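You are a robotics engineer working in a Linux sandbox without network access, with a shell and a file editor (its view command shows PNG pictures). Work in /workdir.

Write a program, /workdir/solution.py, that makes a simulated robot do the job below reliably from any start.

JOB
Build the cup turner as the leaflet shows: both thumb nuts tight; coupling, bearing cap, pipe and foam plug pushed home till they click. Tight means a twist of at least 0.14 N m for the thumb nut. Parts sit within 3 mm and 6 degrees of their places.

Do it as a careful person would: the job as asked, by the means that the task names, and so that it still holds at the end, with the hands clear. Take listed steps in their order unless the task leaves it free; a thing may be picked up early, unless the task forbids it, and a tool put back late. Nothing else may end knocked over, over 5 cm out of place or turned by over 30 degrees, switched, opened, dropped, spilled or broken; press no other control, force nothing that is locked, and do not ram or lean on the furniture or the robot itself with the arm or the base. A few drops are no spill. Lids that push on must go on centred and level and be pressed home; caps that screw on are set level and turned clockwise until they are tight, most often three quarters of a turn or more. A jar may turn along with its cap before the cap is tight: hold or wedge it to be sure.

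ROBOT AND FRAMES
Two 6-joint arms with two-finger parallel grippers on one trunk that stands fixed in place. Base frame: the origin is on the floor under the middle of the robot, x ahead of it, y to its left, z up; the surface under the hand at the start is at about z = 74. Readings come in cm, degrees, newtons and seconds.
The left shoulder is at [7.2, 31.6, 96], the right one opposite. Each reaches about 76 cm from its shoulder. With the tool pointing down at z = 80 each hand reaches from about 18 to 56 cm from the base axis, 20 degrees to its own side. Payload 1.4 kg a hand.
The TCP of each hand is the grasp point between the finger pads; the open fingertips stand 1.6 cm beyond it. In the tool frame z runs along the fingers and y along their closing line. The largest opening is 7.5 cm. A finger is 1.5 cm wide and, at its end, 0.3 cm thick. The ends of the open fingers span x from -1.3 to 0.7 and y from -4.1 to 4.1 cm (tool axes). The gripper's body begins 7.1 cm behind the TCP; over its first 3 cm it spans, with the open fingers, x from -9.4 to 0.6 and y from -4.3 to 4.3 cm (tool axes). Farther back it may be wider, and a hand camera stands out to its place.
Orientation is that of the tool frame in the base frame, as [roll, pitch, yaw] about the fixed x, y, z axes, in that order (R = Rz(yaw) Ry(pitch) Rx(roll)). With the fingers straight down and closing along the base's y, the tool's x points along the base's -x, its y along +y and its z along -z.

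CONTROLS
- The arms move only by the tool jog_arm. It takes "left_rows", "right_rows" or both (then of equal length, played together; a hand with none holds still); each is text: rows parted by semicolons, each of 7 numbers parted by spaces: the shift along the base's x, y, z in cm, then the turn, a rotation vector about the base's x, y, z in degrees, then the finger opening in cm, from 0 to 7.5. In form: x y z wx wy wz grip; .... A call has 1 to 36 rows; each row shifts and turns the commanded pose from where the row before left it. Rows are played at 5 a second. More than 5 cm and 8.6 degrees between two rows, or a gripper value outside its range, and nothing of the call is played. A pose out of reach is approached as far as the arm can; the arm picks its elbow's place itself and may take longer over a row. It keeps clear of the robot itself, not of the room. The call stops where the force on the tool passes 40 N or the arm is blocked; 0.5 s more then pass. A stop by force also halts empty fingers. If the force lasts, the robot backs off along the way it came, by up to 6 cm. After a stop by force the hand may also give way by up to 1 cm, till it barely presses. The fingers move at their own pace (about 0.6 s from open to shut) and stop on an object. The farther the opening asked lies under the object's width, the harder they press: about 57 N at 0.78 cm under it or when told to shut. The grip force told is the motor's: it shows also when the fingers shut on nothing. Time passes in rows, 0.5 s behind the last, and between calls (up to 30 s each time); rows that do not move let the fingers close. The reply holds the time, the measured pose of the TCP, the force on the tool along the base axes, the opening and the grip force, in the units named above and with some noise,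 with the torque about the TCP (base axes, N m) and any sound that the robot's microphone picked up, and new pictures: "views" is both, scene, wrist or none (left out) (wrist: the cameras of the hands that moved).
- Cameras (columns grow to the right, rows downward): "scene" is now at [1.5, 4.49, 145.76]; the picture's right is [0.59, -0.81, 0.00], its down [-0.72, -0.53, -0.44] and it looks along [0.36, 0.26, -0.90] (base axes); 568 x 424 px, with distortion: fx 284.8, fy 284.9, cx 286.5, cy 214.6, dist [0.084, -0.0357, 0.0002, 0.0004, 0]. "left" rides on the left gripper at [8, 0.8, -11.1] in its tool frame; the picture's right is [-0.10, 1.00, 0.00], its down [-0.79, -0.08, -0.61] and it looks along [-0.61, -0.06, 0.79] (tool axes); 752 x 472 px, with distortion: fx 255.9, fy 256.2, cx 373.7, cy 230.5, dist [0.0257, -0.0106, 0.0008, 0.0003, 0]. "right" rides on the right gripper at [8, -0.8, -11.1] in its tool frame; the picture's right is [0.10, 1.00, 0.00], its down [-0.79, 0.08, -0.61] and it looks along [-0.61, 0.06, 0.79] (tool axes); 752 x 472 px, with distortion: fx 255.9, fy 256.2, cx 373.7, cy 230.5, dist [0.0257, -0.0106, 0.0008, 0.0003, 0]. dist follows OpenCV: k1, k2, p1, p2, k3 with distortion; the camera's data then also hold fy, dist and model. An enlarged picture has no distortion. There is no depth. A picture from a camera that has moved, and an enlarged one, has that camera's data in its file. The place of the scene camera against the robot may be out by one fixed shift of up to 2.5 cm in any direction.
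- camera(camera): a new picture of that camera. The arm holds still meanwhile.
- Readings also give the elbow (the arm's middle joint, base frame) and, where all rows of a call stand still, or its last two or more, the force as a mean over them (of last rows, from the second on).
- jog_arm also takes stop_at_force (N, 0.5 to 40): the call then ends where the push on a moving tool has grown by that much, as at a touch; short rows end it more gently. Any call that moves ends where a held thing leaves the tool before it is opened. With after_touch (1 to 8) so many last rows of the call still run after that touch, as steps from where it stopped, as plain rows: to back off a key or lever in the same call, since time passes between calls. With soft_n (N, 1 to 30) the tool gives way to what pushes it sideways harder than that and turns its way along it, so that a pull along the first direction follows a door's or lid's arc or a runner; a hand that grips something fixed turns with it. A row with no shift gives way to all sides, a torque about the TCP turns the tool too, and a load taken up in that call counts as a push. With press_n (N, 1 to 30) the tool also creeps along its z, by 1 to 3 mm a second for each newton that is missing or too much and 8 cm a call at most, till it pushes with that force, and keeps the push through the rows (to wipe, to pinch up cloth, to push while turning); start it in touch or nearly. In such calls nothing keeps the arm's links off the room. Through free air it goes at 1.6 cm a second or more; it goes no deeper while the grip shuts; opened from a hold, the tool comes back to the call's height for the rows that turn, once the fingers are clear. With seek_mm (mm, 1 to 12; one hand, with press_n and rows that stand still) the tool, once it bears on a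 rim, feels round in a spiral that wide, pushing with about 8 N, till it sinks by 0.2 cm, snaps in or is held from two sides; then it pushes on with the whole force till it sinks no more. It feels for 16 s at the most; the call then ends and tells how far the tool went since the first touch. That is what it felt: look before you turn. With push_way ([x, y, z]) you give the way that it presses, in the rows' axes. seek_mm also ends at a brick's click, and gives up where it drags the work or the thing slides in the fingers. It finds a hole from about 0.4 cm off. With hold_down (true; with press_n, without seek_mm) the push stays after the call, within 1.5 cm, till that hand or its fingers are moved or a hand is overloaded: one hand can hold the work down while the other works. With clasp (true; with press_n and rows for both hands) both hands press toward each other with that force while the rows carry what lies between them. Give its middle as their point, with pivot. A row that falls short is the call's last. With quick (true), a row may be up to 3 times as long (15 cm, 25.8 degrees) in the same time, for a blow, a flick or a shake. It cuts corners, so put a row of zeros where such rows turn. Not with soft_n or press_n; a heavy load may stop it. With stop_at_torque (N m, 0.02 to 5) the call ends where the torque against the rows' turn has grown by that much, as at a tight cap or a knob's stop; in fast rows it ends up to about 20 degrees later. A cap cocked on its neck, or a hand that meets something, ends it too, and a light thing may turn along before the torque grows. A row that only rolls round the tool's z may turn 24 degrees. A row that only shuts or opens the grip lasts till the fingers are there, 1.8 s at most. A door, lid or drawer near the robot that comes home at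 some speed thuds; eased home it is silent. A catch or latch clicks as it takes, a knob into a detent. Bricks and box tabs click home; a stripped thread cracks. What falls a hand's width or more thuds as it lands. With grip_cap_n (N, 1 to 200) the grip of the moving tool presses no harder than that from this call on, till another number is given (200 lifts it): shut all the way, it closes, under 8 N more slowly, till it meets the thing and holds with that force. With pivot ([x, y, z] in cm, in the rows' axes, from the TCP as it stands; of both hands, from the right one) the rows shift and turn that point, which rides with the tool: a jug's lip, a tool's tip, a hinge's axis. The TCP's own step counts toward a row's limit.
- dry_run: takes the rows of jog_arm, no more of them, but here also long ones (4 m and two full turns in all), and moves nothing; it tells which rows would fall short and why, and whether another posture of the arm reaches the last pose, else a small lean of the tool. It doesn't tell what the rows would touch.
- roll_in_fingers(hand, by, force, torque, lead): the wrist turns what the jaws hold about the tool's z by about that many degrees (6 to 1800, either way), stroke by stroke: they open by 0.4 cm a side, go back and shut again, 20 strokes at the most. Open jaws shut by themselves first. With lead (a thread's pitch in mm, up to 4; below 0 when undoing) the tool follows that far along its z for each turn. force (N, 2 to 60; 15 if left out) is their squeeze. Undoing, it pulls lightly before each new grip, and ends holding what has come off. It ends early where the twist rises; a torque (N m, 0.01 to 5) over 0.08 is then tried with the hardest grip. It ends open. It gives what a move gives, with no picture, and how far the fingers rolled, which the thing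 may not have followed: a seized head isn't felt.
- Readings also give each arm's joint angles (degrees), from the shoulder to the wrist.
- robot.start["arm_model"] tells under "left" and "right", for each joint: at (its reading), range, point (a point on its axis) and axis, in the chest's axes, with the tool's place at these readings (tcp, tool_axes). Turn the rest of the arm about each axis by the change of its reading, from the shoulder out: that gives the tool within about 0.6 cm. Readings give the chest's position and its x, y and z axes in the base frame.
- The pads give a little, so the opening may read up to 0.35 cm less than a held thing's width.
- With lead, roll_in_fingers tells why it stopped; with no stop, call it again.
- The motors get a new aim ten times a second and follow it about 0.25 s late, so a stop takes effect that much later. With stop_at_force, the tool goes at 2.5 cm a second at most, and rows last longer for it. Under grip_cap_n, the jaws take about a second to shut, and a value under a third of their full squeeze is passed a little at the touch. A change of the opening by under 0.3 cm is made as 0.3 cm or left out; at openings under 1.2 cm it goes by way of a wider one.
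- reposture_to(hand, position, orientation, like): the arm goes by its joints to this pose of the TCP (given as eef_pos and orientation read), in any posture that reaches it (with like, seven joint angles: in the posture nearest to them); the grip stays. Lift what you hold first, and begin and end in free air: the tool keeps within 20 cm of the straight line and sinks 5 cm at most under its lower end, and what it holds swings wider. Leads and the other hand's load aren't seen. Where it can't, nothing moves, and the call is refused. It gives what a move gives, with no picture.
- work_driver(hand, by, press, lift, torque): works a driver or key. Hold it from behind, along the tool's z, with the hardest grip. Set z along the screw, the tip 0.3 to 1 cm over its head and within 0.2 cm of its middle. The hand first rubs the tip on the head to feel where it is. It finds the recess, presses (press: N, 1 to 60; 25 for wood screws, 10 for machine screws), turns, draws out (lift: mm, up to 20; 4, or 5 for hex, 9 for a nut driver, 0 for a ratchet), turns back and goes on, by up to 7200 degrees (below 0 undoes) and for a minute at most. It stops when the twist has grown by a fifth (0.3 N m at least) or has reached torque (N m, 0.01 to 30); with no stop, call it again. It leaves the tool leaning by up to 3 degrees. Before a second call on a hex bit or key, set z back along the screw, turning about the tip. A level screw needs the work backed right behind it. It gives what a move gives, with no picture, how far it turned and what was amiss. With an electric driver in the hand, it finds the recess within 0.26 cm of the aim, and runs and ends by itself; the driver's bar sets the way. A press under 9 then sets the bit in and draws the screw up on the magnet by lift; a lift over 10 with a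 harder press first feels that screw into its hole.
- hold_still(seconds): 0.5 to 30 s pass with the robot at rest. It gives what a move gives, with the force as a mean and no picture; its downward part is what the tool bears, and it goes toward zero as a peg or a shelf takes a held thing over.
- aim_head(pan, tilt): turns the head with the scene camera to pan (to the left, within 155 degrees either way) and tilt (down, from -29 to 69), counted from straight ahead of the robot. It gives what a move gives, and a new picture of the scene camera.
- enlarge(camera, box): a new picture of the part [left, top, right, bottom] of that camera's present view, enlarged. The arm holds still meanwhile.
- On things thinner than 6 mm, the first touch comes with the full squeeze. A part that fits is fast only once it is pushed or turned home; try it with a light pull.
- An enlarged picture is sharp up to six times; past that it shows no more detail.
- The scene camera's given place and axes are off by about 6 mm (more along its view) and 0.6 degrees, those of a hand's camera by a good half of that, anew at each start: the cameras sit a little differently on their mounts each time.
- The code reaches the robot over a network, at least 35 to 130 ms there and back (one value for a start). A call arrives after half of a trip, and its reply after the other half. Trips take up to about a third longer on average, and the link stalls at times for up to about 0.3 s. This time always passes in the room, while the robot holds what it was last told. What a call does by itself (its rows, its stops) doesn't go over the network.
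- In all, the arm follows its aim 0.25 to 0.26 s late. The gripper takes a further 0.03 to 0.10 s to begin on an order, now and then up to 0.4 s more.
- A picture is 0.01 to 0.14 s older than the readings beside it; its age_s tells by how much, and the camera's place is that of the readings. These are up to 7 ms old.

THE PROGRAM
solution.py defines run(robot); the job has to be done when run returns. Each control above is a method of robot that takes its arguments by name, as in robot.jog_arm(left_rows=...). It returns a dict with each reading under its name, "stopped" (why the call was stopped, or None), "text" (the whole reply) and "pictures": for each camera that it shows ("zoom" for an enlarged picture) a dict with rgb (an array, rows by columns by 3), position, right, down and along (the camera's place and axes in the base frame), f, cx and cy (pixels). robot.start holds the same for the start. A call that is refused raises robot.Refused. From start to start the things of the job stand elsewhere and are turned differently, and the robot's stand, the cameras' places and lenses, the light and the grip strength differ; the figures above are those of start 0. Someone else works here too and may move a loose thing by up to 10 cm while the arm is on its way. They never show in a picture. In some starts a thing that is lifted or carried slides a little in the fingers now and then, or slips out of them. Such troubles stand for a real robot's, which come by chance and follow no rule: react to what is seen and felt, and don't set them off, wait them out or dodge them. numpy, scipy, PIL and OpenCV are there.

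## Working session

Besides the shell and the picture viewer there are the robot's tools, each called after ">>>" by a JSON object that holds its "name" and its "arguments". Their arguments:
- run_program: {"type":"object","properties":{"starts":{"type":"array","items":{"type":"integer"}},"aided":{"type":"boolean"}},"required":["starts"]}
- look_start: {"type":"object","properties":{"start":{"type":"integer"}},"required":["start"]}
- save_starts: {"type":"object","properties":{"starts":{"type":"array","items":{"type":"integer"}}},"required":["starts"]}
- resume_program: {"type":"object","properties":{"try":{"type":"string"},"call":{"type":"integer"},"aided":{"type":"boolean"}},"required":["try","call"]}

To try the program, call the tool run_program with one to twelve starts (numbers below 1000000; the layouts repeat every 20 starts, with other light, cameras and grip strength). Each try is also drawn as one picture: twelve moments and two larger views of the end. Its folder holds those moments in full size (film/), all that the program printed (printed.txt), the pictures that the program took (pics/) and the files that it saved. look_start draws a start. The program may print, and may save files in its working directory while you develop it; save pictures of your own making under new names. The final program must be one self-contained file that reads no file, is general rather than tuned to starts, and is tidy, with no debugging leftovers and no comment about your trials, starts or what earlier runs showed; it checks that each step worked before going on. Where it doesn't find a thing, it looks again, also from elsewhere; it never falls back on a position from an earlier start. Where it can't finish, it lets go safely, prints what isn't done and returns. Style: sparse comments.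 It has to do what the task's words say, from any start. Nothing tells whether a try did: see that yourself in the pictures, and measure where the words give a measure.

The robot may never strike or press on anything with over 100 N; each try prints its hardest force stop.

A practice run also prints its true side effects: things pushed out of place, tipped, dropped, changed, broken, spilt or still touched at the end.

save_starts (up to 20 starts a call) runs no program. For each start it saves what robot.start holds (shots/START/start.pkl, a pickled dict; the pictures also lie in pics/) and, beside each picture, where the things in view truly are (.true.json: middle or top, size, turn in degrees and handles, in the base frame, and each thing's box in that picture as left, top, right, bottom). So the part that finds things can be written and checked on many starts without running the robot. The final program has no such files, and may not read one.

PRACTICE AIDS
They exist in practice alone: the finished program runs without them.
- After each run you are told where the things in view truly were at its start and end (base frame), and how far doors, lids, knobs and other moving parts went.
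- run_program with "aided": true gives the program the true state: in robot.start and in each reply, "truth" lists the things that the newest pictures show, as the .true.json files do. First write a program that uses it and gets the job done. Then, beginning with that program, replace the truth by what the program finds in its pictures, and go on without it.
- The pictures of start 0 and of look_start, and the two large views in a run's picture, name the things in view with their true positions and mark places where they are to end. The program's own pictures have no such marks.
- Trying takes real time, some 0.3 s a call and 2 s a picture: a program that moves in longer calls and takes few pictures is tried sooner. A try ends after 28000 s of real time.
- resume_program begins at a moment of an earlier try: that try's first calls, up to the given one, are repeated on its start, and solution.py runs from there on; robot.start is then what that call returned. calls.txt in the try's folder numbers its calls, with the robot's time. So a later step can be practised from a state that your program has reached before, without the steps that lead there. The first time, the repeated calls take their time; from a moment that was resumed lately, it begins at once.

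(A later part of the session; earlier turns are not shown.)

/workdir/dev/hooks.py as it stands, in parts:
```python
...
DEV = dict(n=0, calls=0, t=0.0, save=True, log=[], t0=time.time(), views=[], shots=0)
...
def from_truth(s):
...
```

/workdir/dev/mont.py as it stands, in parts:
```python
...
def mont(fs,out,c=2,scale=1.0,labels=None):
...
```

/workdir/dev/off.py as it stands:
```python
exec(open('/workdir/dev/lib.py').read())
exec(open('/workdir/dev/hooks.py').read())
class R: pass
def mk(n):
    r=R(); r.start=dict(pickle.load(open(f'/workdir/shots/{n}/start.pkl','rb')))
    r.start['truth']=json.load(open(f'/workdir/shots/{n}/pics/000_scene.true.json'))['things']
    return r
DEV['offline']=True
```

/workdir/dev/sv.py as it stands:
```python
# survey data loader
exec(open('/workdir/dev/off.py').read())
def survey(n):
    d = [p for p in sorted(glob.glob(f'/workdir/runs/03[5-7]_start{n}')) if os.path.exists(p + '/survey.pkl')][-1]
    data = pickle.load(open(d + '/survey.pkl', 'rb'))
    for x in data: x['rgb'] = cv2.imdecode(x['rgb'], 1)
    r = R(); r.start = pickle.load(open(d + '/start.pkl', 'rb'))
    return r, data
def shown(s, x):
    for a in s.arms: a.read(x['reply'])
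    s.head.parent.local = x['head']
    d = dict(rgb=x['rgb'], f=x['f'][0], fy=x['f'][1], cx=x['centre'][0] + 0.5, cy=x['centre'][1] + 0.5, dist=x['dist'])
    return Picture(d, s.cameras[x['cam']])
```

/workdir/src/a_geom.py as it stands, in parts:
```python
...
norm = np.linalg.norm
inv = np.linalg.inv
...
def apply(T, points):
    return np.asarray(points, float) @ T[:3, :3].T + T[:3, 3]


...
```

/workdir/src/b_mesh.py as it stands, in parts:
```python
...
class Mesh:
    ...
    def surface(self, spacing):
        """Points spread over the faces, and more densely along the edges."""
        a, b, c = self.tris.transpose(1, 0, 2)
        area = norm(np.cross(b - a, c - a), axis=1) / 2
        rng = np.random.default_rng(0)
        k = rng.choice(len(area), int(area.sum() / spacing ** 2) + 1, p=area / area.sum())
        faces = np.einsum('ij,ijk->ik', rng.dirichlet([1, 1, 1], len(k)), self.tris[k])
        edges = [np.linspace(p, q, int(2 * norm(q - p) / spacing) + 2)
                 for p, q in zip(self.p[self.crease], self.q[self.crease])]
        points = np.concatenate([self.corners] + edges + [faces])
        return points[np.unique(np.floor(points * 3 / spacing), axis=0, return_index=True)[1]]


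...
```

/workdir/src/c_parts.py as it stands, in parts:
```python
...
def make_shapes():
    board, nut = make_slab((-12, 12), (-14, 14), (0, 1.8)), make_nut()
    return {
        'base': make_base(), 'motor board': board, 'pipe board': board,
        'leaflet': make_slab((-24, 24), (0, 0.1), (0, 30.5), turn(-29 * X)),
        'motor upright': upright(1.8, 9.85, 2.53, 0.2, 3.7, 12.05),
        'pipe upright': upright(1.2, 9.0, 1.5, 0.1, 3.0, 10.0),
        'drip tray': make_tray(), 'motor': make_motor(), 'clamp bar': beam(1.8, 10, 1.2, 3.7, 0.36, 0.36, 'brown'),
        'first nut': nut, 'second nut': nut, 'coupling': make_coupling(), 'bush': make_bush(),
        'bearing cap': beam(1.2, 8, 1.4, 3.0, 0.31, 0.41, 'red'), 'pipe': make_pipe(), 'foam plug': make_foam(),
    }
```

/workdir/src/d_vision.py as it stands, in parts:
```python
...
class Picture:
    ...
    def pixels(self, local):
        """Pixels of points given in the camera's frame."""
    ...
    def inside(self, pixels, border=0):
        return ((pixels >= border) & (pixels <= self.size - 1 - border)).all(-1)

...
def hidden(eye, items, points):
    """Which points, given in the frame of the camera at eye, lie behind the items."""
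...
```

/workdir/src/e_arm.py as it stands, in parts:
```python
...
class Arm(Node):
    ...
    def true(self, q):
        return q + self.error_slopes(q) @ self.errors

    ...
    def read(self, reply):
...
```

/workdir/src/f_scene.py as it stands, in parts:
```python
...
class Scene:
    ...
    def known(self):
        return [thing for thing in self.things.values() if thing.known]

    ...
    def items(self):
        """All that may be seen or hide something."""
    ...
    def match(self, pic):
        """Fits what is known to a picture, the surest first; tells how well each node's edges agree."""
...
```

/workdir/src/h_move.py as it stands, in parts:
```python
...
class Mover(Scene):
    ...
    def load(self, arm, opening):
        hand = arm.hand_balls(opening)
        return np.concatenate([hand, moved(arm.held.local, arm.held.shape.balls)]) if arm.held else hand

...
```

View /tmp/a.jpg

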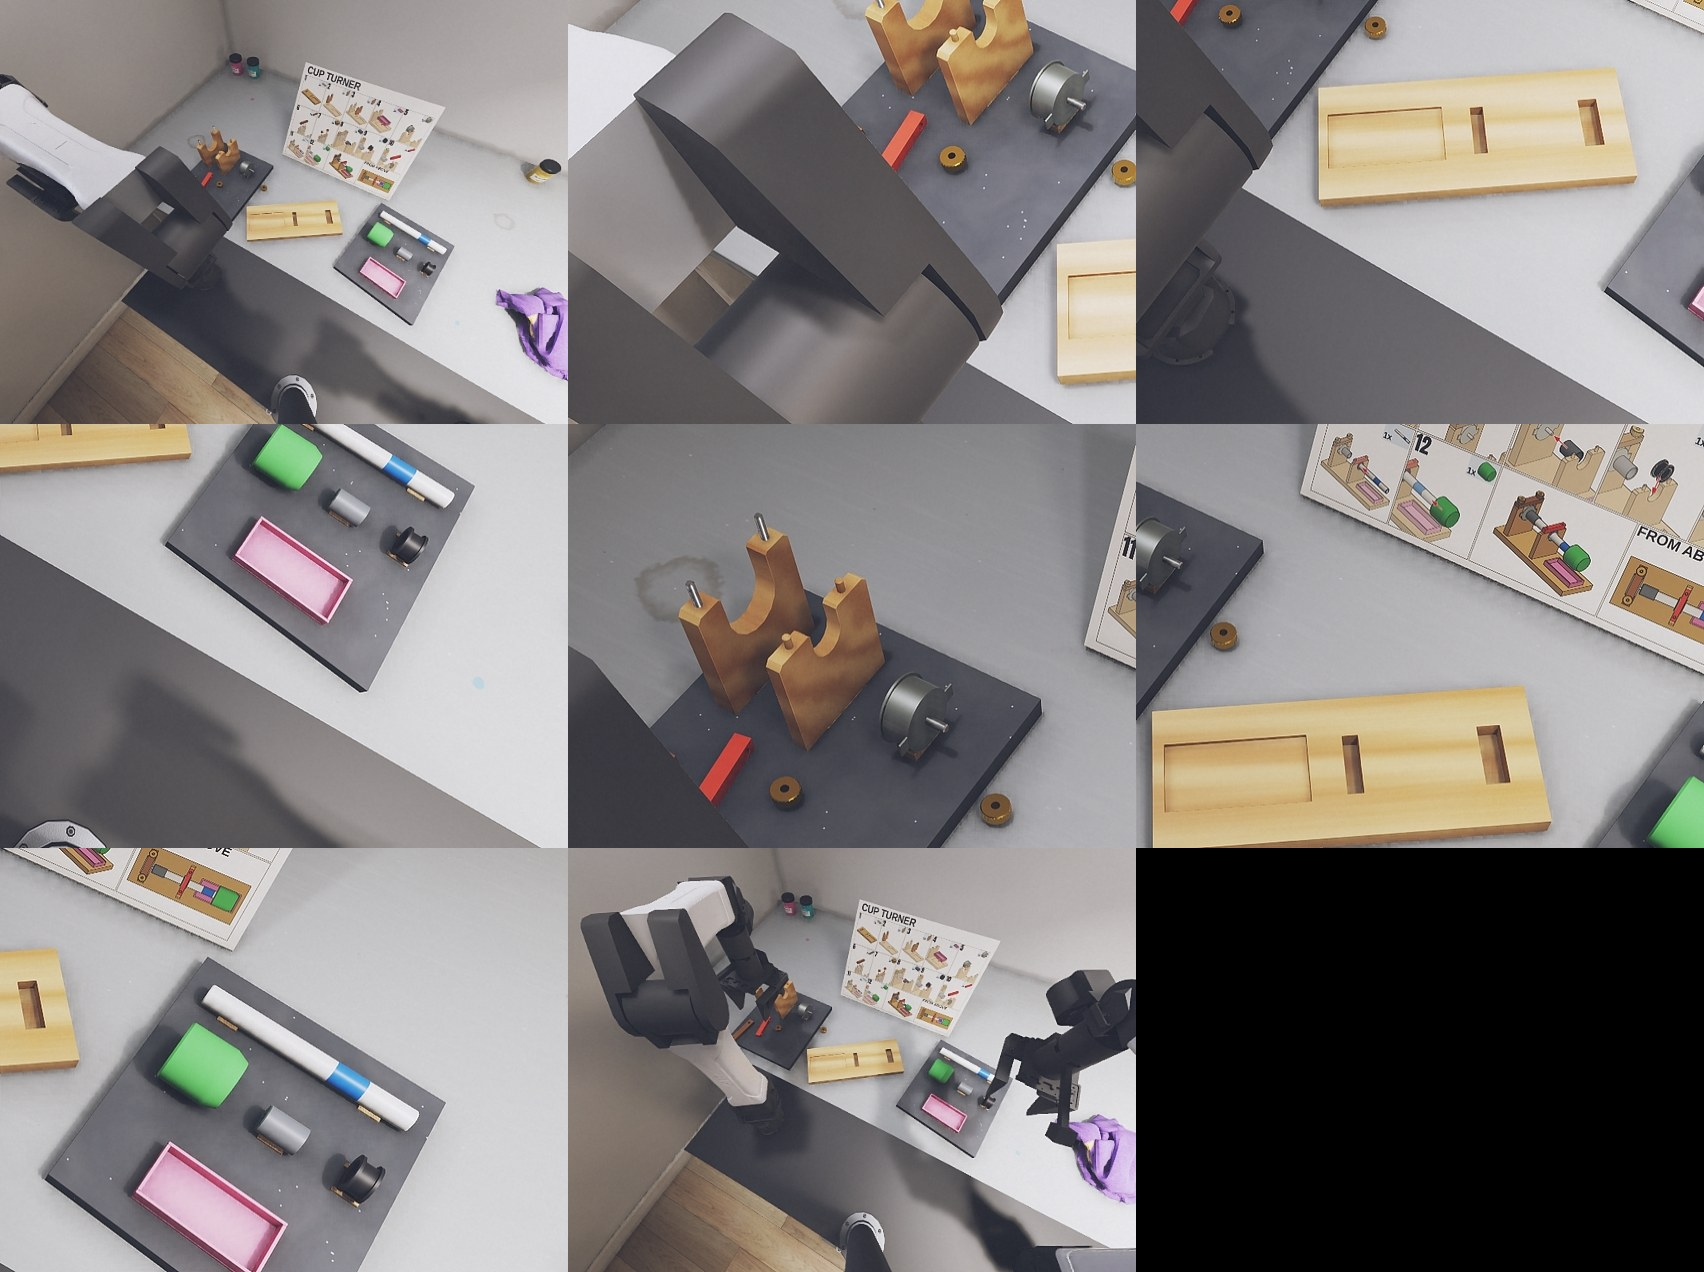

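View /tmp/b.jpg

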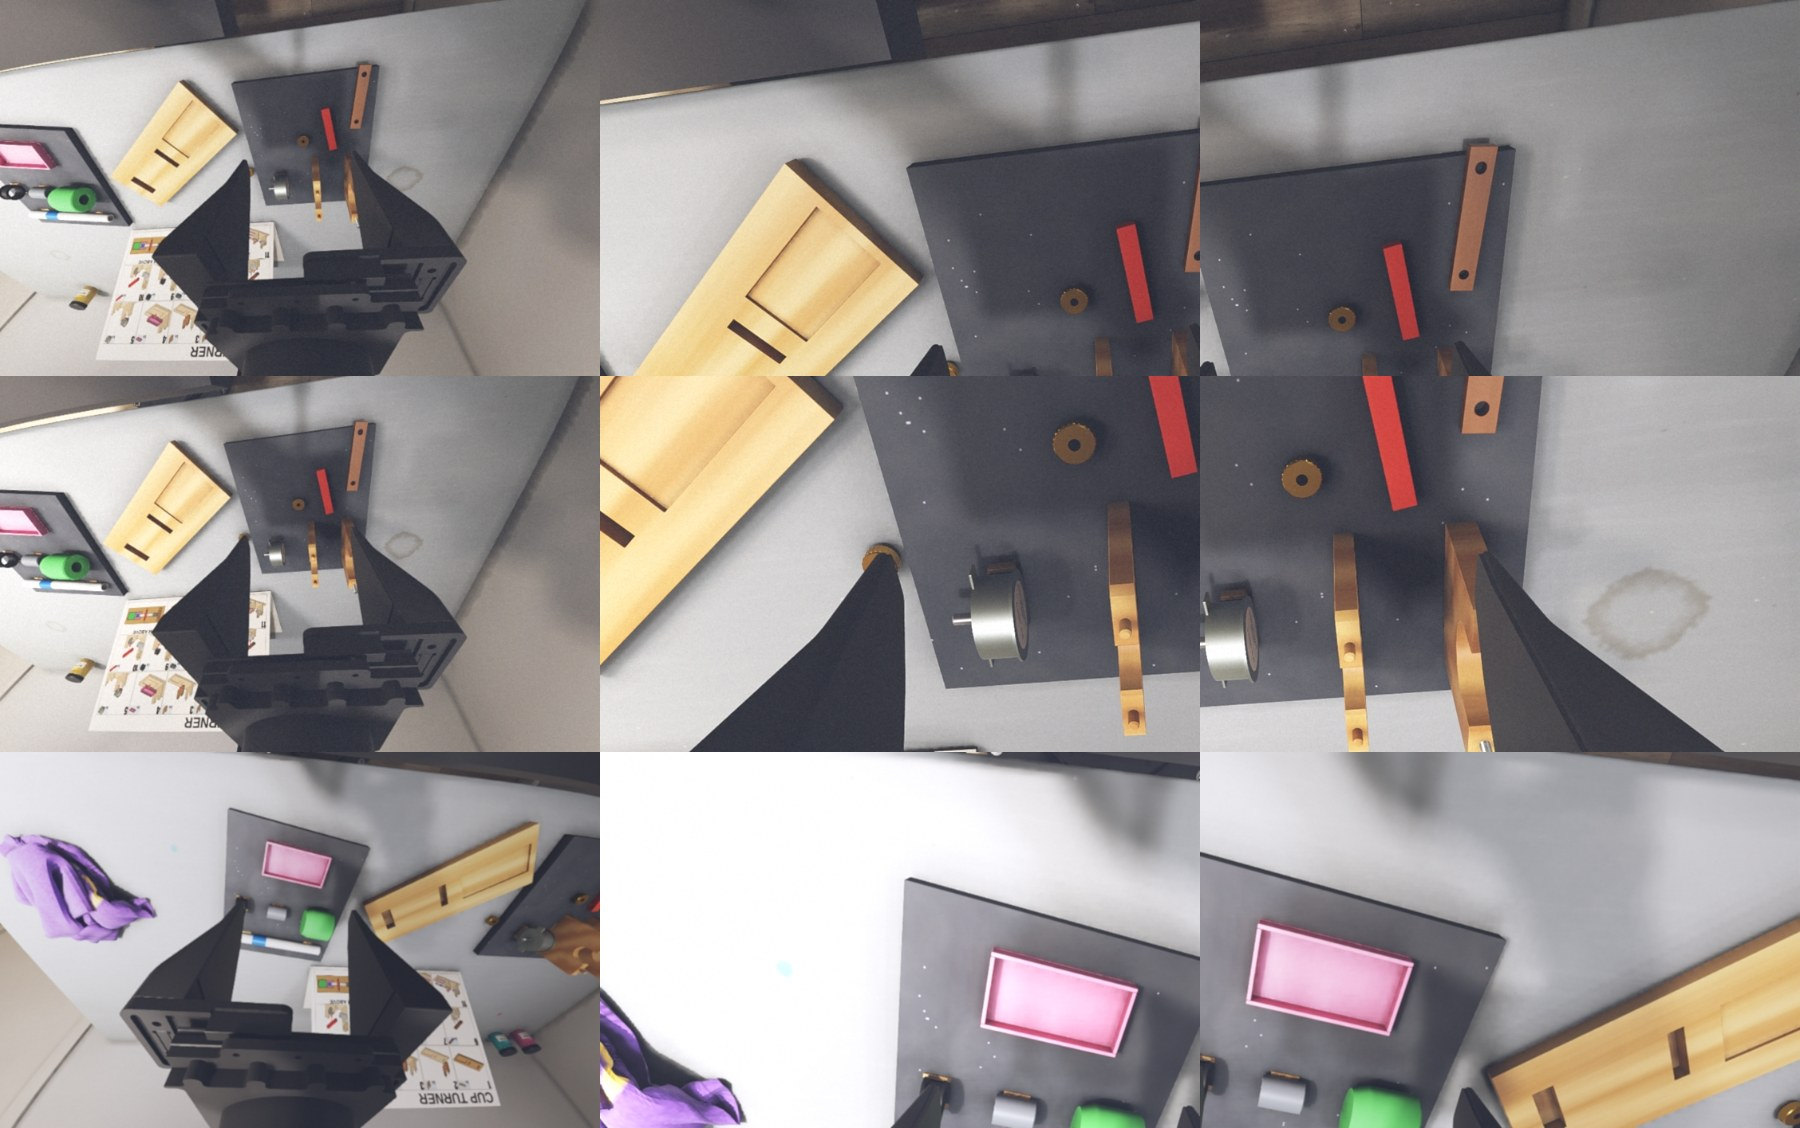

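```bash
cd /workdir; cat > dev/col.py <<'EOF'
exec(open('/workdir/dev/sv.py').read())
DEV['save']=False
say=lambda *a:None
out={}
def chroma(rgb):
    l=np.log(cv2.GaussianBlur(rgb,(0,0),1).astype(np.float32)+10); return np.dstack([l[...,0]-l[...,1],l[...,1]-l[...,2]])
for n in range(20):
    r,data=survey(n); s=Mover(r); from_truth(s)
    cast={k:np.median(chroma(p.rgb).reshape(-1,2),0) for k,p in s.lenses.items()}
    print(n,*[v for v in cast.values()],end=' | ')
    cap=[t for t in r.start['truth'] if t['name']=='bearing cap']
    for i,x in enumerate(data):
        pic=shown(s,x); sc=s.match(pic)
        if i in (0,7,10,13): continue
        ch=chroma(pic.rgb)-cast[x['cam']]
        others=s.items()
        for t in s.known():
            if sc.get(t,(0,))[0]<0.45: continue
            pts=t.shape.mesh.surface(0.35 if t.shape.mesh.radius<8 else 1.2)
            tri=t.shape.mesh.tris; a=norm(np.cross(tri[:,1]-tri[:,0],tri[:,2]-tri[:,0]),axis=1)
            k=np.random.choice(len(a),150,p=a/a.sum()); pts=np.einsum('ij,ijk->ik',np.random.dirichlet([2,2,2],150),tri[k])
            if t.name=='pipe': pts=pts[(pts[:,0]>3)&(pts[:,0]<5.4)]
            P=apply(inv(pic.node.T)@t.T,pts); px=pic.pixels(P); ok=pic.inside(px,2)&~hidden(pic.node.T,others,P)
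            px=px[ok].round().astype(int)
            if len(px)>3: out.setdefault(t.name.replace('first ','').replace('second ',''),[]).append(np.c_[ch[px[:,1],px[:,0]],pic.rgb[px[:,1],px[:,0]].mean(1)])
        if cap and x['cam']=='left':
            P=apply(inv(pic.node.T),[np.array(cap[0]['centre'])+0.5*Z]); px=pic.pixels(P); ok=pic.inside(px,2)&~hidden(pic.node.T,others,P)
            px=px[ok].round().astype(int)
            if len(px): out.setdefault('cap',[]).append(np.c_[ch[px[:,1],px[:,0]],pic.rgb[px[:,1],px[:,0]].mean(1)])
print()
pickle.dump(out,open('/tmp/col.pkl','wb'))
for k,v in out.items():
    v=np.concatenate(v); hue=np.degrees(np.arctan2(v[:,1],v[:,0])); sat=np.hypot(v[:,0],v[:,1]); q=[2,10,50,90,98]
    print(f'{k:14s}',len(v),'hue',np.percentile(hue,q).round(),'sat',np.percentile(sat,q),'val',np.percentile(v[:,2],q).round())
EOF
time python dev/col.py
```

```text
0 [-0.02 -0.04] [-0.03 -0.04] [-0.05 -0.05] | 1 [-0.02 -0.03] [-0.02  0.01] [-0.04  0.  ] | 2 [ 0.02 -0.  ] [-0.02 -0.02] [-0.03 -0.02] | 3 [-0.02 -0.02] [ 0.   -0.01] [-0.03 -0.02] | 4 [ 0.02 -0.01] [-0.01 -0.02] [ 0.02 -0.01] | 5 [-0.13 -0.07] [0.01 0.03] [0.01 0.03] | 6 [-0.02  0.02] [0.02 0.04] [-0.03  0.  ] | 7 [0.03 0.  ] [0.01 0.  ] [ 0.01 -0.02] | 8 [-0.02 -0.02] [-0.11 -0.08] [-0.02 -0.04] | 9 [0.01 0.01] [-0.07 -0.05] [-0.02 -0.03] | 10 [0.04 0.04] [0.08 0.06] [0.01 0.02] | 11 [-0.03 -0.03] [-0.04 -0.02] [-0.07 -0.04] | 12 [0.01 0.01] [0.04 0.03] [-0.04 -0.01] | 13 [-0.04 -0.07] [-0.02 -0.07] [-0.03 -0.07] | 14 [-0.01 -0.03] [-0.02 -0.03] [ 0.01 -0.02] | 15 [-0.02  0.02] [-0.01 -0.01] [0.02 0.01] | 16 [0.02 0.02] [-0.02 -0.  ] [0.03 0.02] | 17 [-0.03 -0.04] [ 0.01 -0.01] [-0.03 -0.03] | 18 [ 0.01 -0.08] [ 0.   -0.02] [ 0.   -0.02] | 19 [-0.04 -0.04] [-0.05 -0.02] [ 0.01 -0.02] |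 
base           5666 hue [26. 43. 69. 75. 78.] sat [0.1  0.16 0.28 0.41 0.47] val [ 67.  91. 186. 213. 229.]
motor board    4891 hue [-130. -122. -107.  -91.    6.] sat [0.04 0.05 0.09 0.15 0.57] val [ 42.  50.  75. 109. 136.]
motor upright  3230 hue [-27.  13.  35.  56.  68.] sat [0.04 0.19 0.32 0.46 0.52] val [ 56.  63.  81. 127. 169.]
pipe upright   4556 hue [-19.  16.  43.  60.  70.] sat [0.12 0.18 0.34 0.46 0.51] val [ 53.  65.  93. 137. 177.]
motor          5681 hue [-175. -151.  -31.  149.  175.] sat [0.01 0.02 0.05 0.1  0.13] val [ 46.  56.  81. 158. 218.]
clamp bar      3802 hue [-79. -47.  25.  47.  54.] sat [0.09 0.13 0.3  0.46 0.5 ] val [ 42.  48.  78. 137. 152.]
nut            8177 hue [-19.  38.  62.  78.  84.] sat [0.07 0.15 0.49 0.78 0.89] val [ 42.  55.  99. 163. 226.]
pipe board     3434 hue [-147. -130. -116.  -91.   44.] sat [0.02 0.04 0.07 0.12 0.19] val [ 47.  60. 106. 136. 154.]
drip tray      5481 hue [-43. -34. -28. -23. -20.] sat [0.12 0.16 0.35 0.7  0.82] val [ 64.  81. 170. 221. 237.]
foam plug      3598 hue [135. 137. 140. 146. 162.] sat [0.17 0.4  0.66 0.84 0.88] val [ 53.  67. 115. 168. 190.]
coupling       3286 hue [-152. -143. -130.  -78.   26.] sat [0.02 0.03 0.06 0.11 0.14] val [ 53.  60. 134. 191. 214.]
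bush           2274 hue [-120. -112. -102.  -76.   38.] sat [0.02 0.05 0.12 0.17 0.19] val [ 37.  43.  55.  97. 153.]
pipe           544 hue [-160. -158. -148. -127. -122.] sat [0.22 0.33 0.59 0.87 0.92] val [ 60.  71. 137. 186. 223.]
cap            50 hue [-4. -1.  7. 16. 17.] sat [0.38 0.44 0.84 0.96 0.97] val [ 82.  89. 120. 166. 182.]
real	3m8.793s
user	5m12.249s
sys	0m0.927s
```

```bash
cd /workdir; python - <<'EOF'
exec(open('/workdir/dev/sv.py').read())
ims=[];lab=[]
for n in (0,1,2,3,4,5,6,8,9,10,12,13,15,17,19,11):
    r,data=survey(n); ims.append(data[7]['rgb'][:330,120:660]); lab.append(str(n))
mont(ims,'/tmp/a.jpg',4,0.9,lab)
for n in range(20):
    r,data=survey(n)
    print(n,[(t['name'][:9],t['centre'],t['yaw'],t['tilt']) for x in data[:1] for t in x['reply']['truth'] if t['name'] not in ('x',) and ('leaf' in t['name'] or 'instr' in t['name'])], len(data))
print(sorted({t['name'] for n in range(20) for t in mk(n).start['truth']}))
EOF
```

```text
0 [] 16
1 [] 16
2 [] 16
3 [] 16
4 [] 16
5 [] 16
6 [] 16
7 [] 16
8 [] 16
9 [] 16
10 [] 16
11 [] 16
12 [] 16
13 [] 16
14 [] 16
15 [] 16
16 [] 16
17 [] 16
18 [] 16
19 [] 16
['banded pipe', 'bearing bush', 'bearing cap', 'clamp bar', 'drip tray', 'geared motor', 'green foam plug', 'motor parts board', 'motor upright', 'pipe parts board', 'pipe upright', 'purple t-shirt', 'shaft coupling', 'thumb nut', 'turner base']
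```

View /tmp/a.jpg

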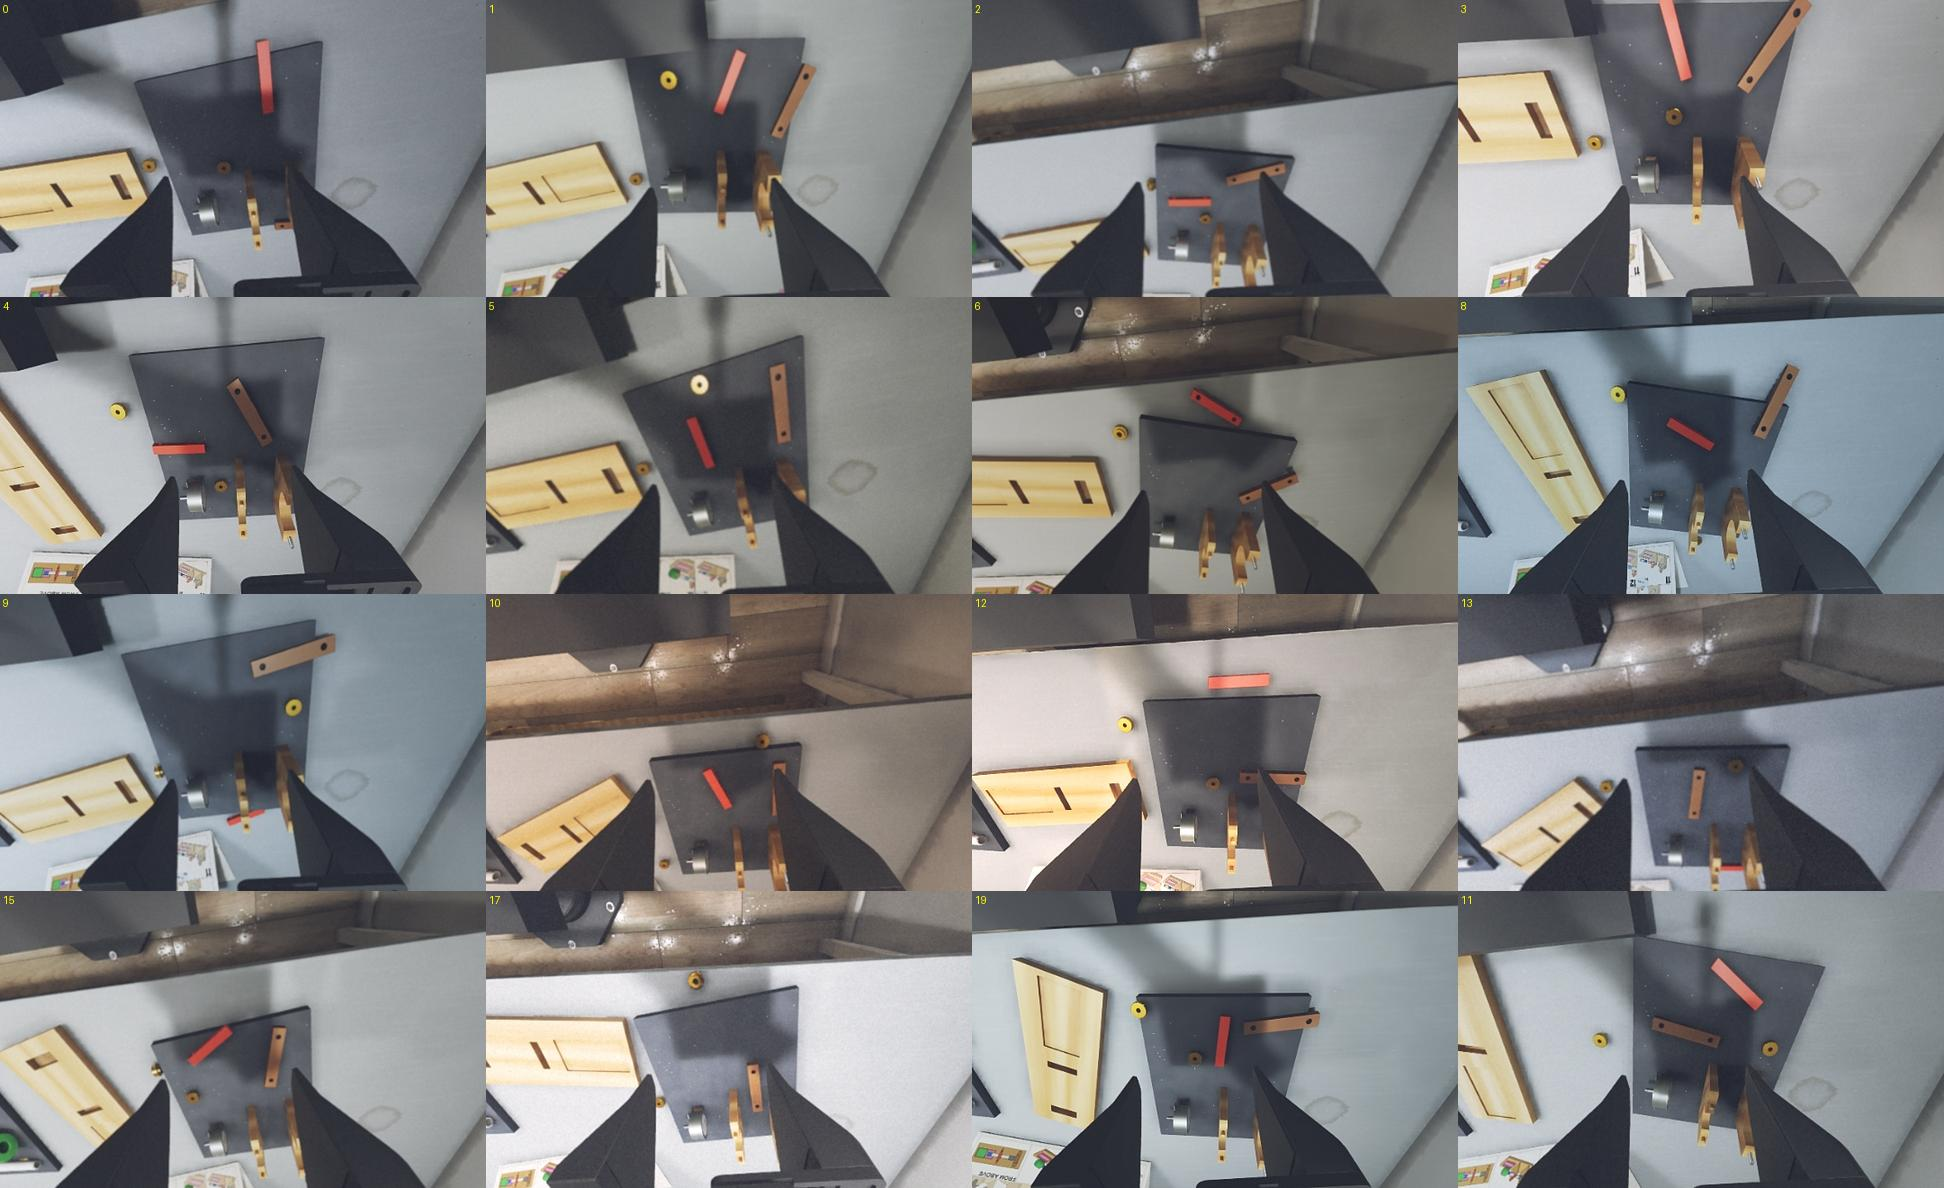

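```bash
cd /workdir; grep -l -i leaflet shots/*/pics/*.true.json | wc -l; python - <<'EOF'
import json,glob
for n in range(20):
    out=[]
    for f in sorted(glob.glob(f'/workdir/shots/{n}/pics/*.true.json')):
        d=json.load(open(f))
        for k,v in d.items():
            if isinstance(v,list):
                out+=[(k,t['name'],t.get('centre'),t.get('size'),t.get('yaw'),t.get('tilt')) for t in v if isinstance(t,dict) and 'leaf' in t.get('name','')]
    print(n,out[:1], list(d.keys()) if n==0 else '')
EOF
python - <<'EOF'
exec(open('/workdir/dev/sv.py').read())
ims=[];lab=[]
for n in (0,1,2,3,4,6,8,10,11,13,15,16):
    r,data=survey(n); ims.append(r.start['pictures']['scene']['rgb'][:340]); lab.append(str(n))
mont(ims,'/tmp/a.jpg',4,0.85,lab)
EOF
```

```text
0
0 [] ['time_s', 'things']
1 [] 
2 [] 
3 [] 
4 [] 
5 [] 
6 [] 
7 [] 
8 [] 
9 [] 
10 [] 
11 [] 
12 [] 
13 [] 
14 [] 
15 [] 
16 [] 
17 [] 
18 [] 
19 [] 
```

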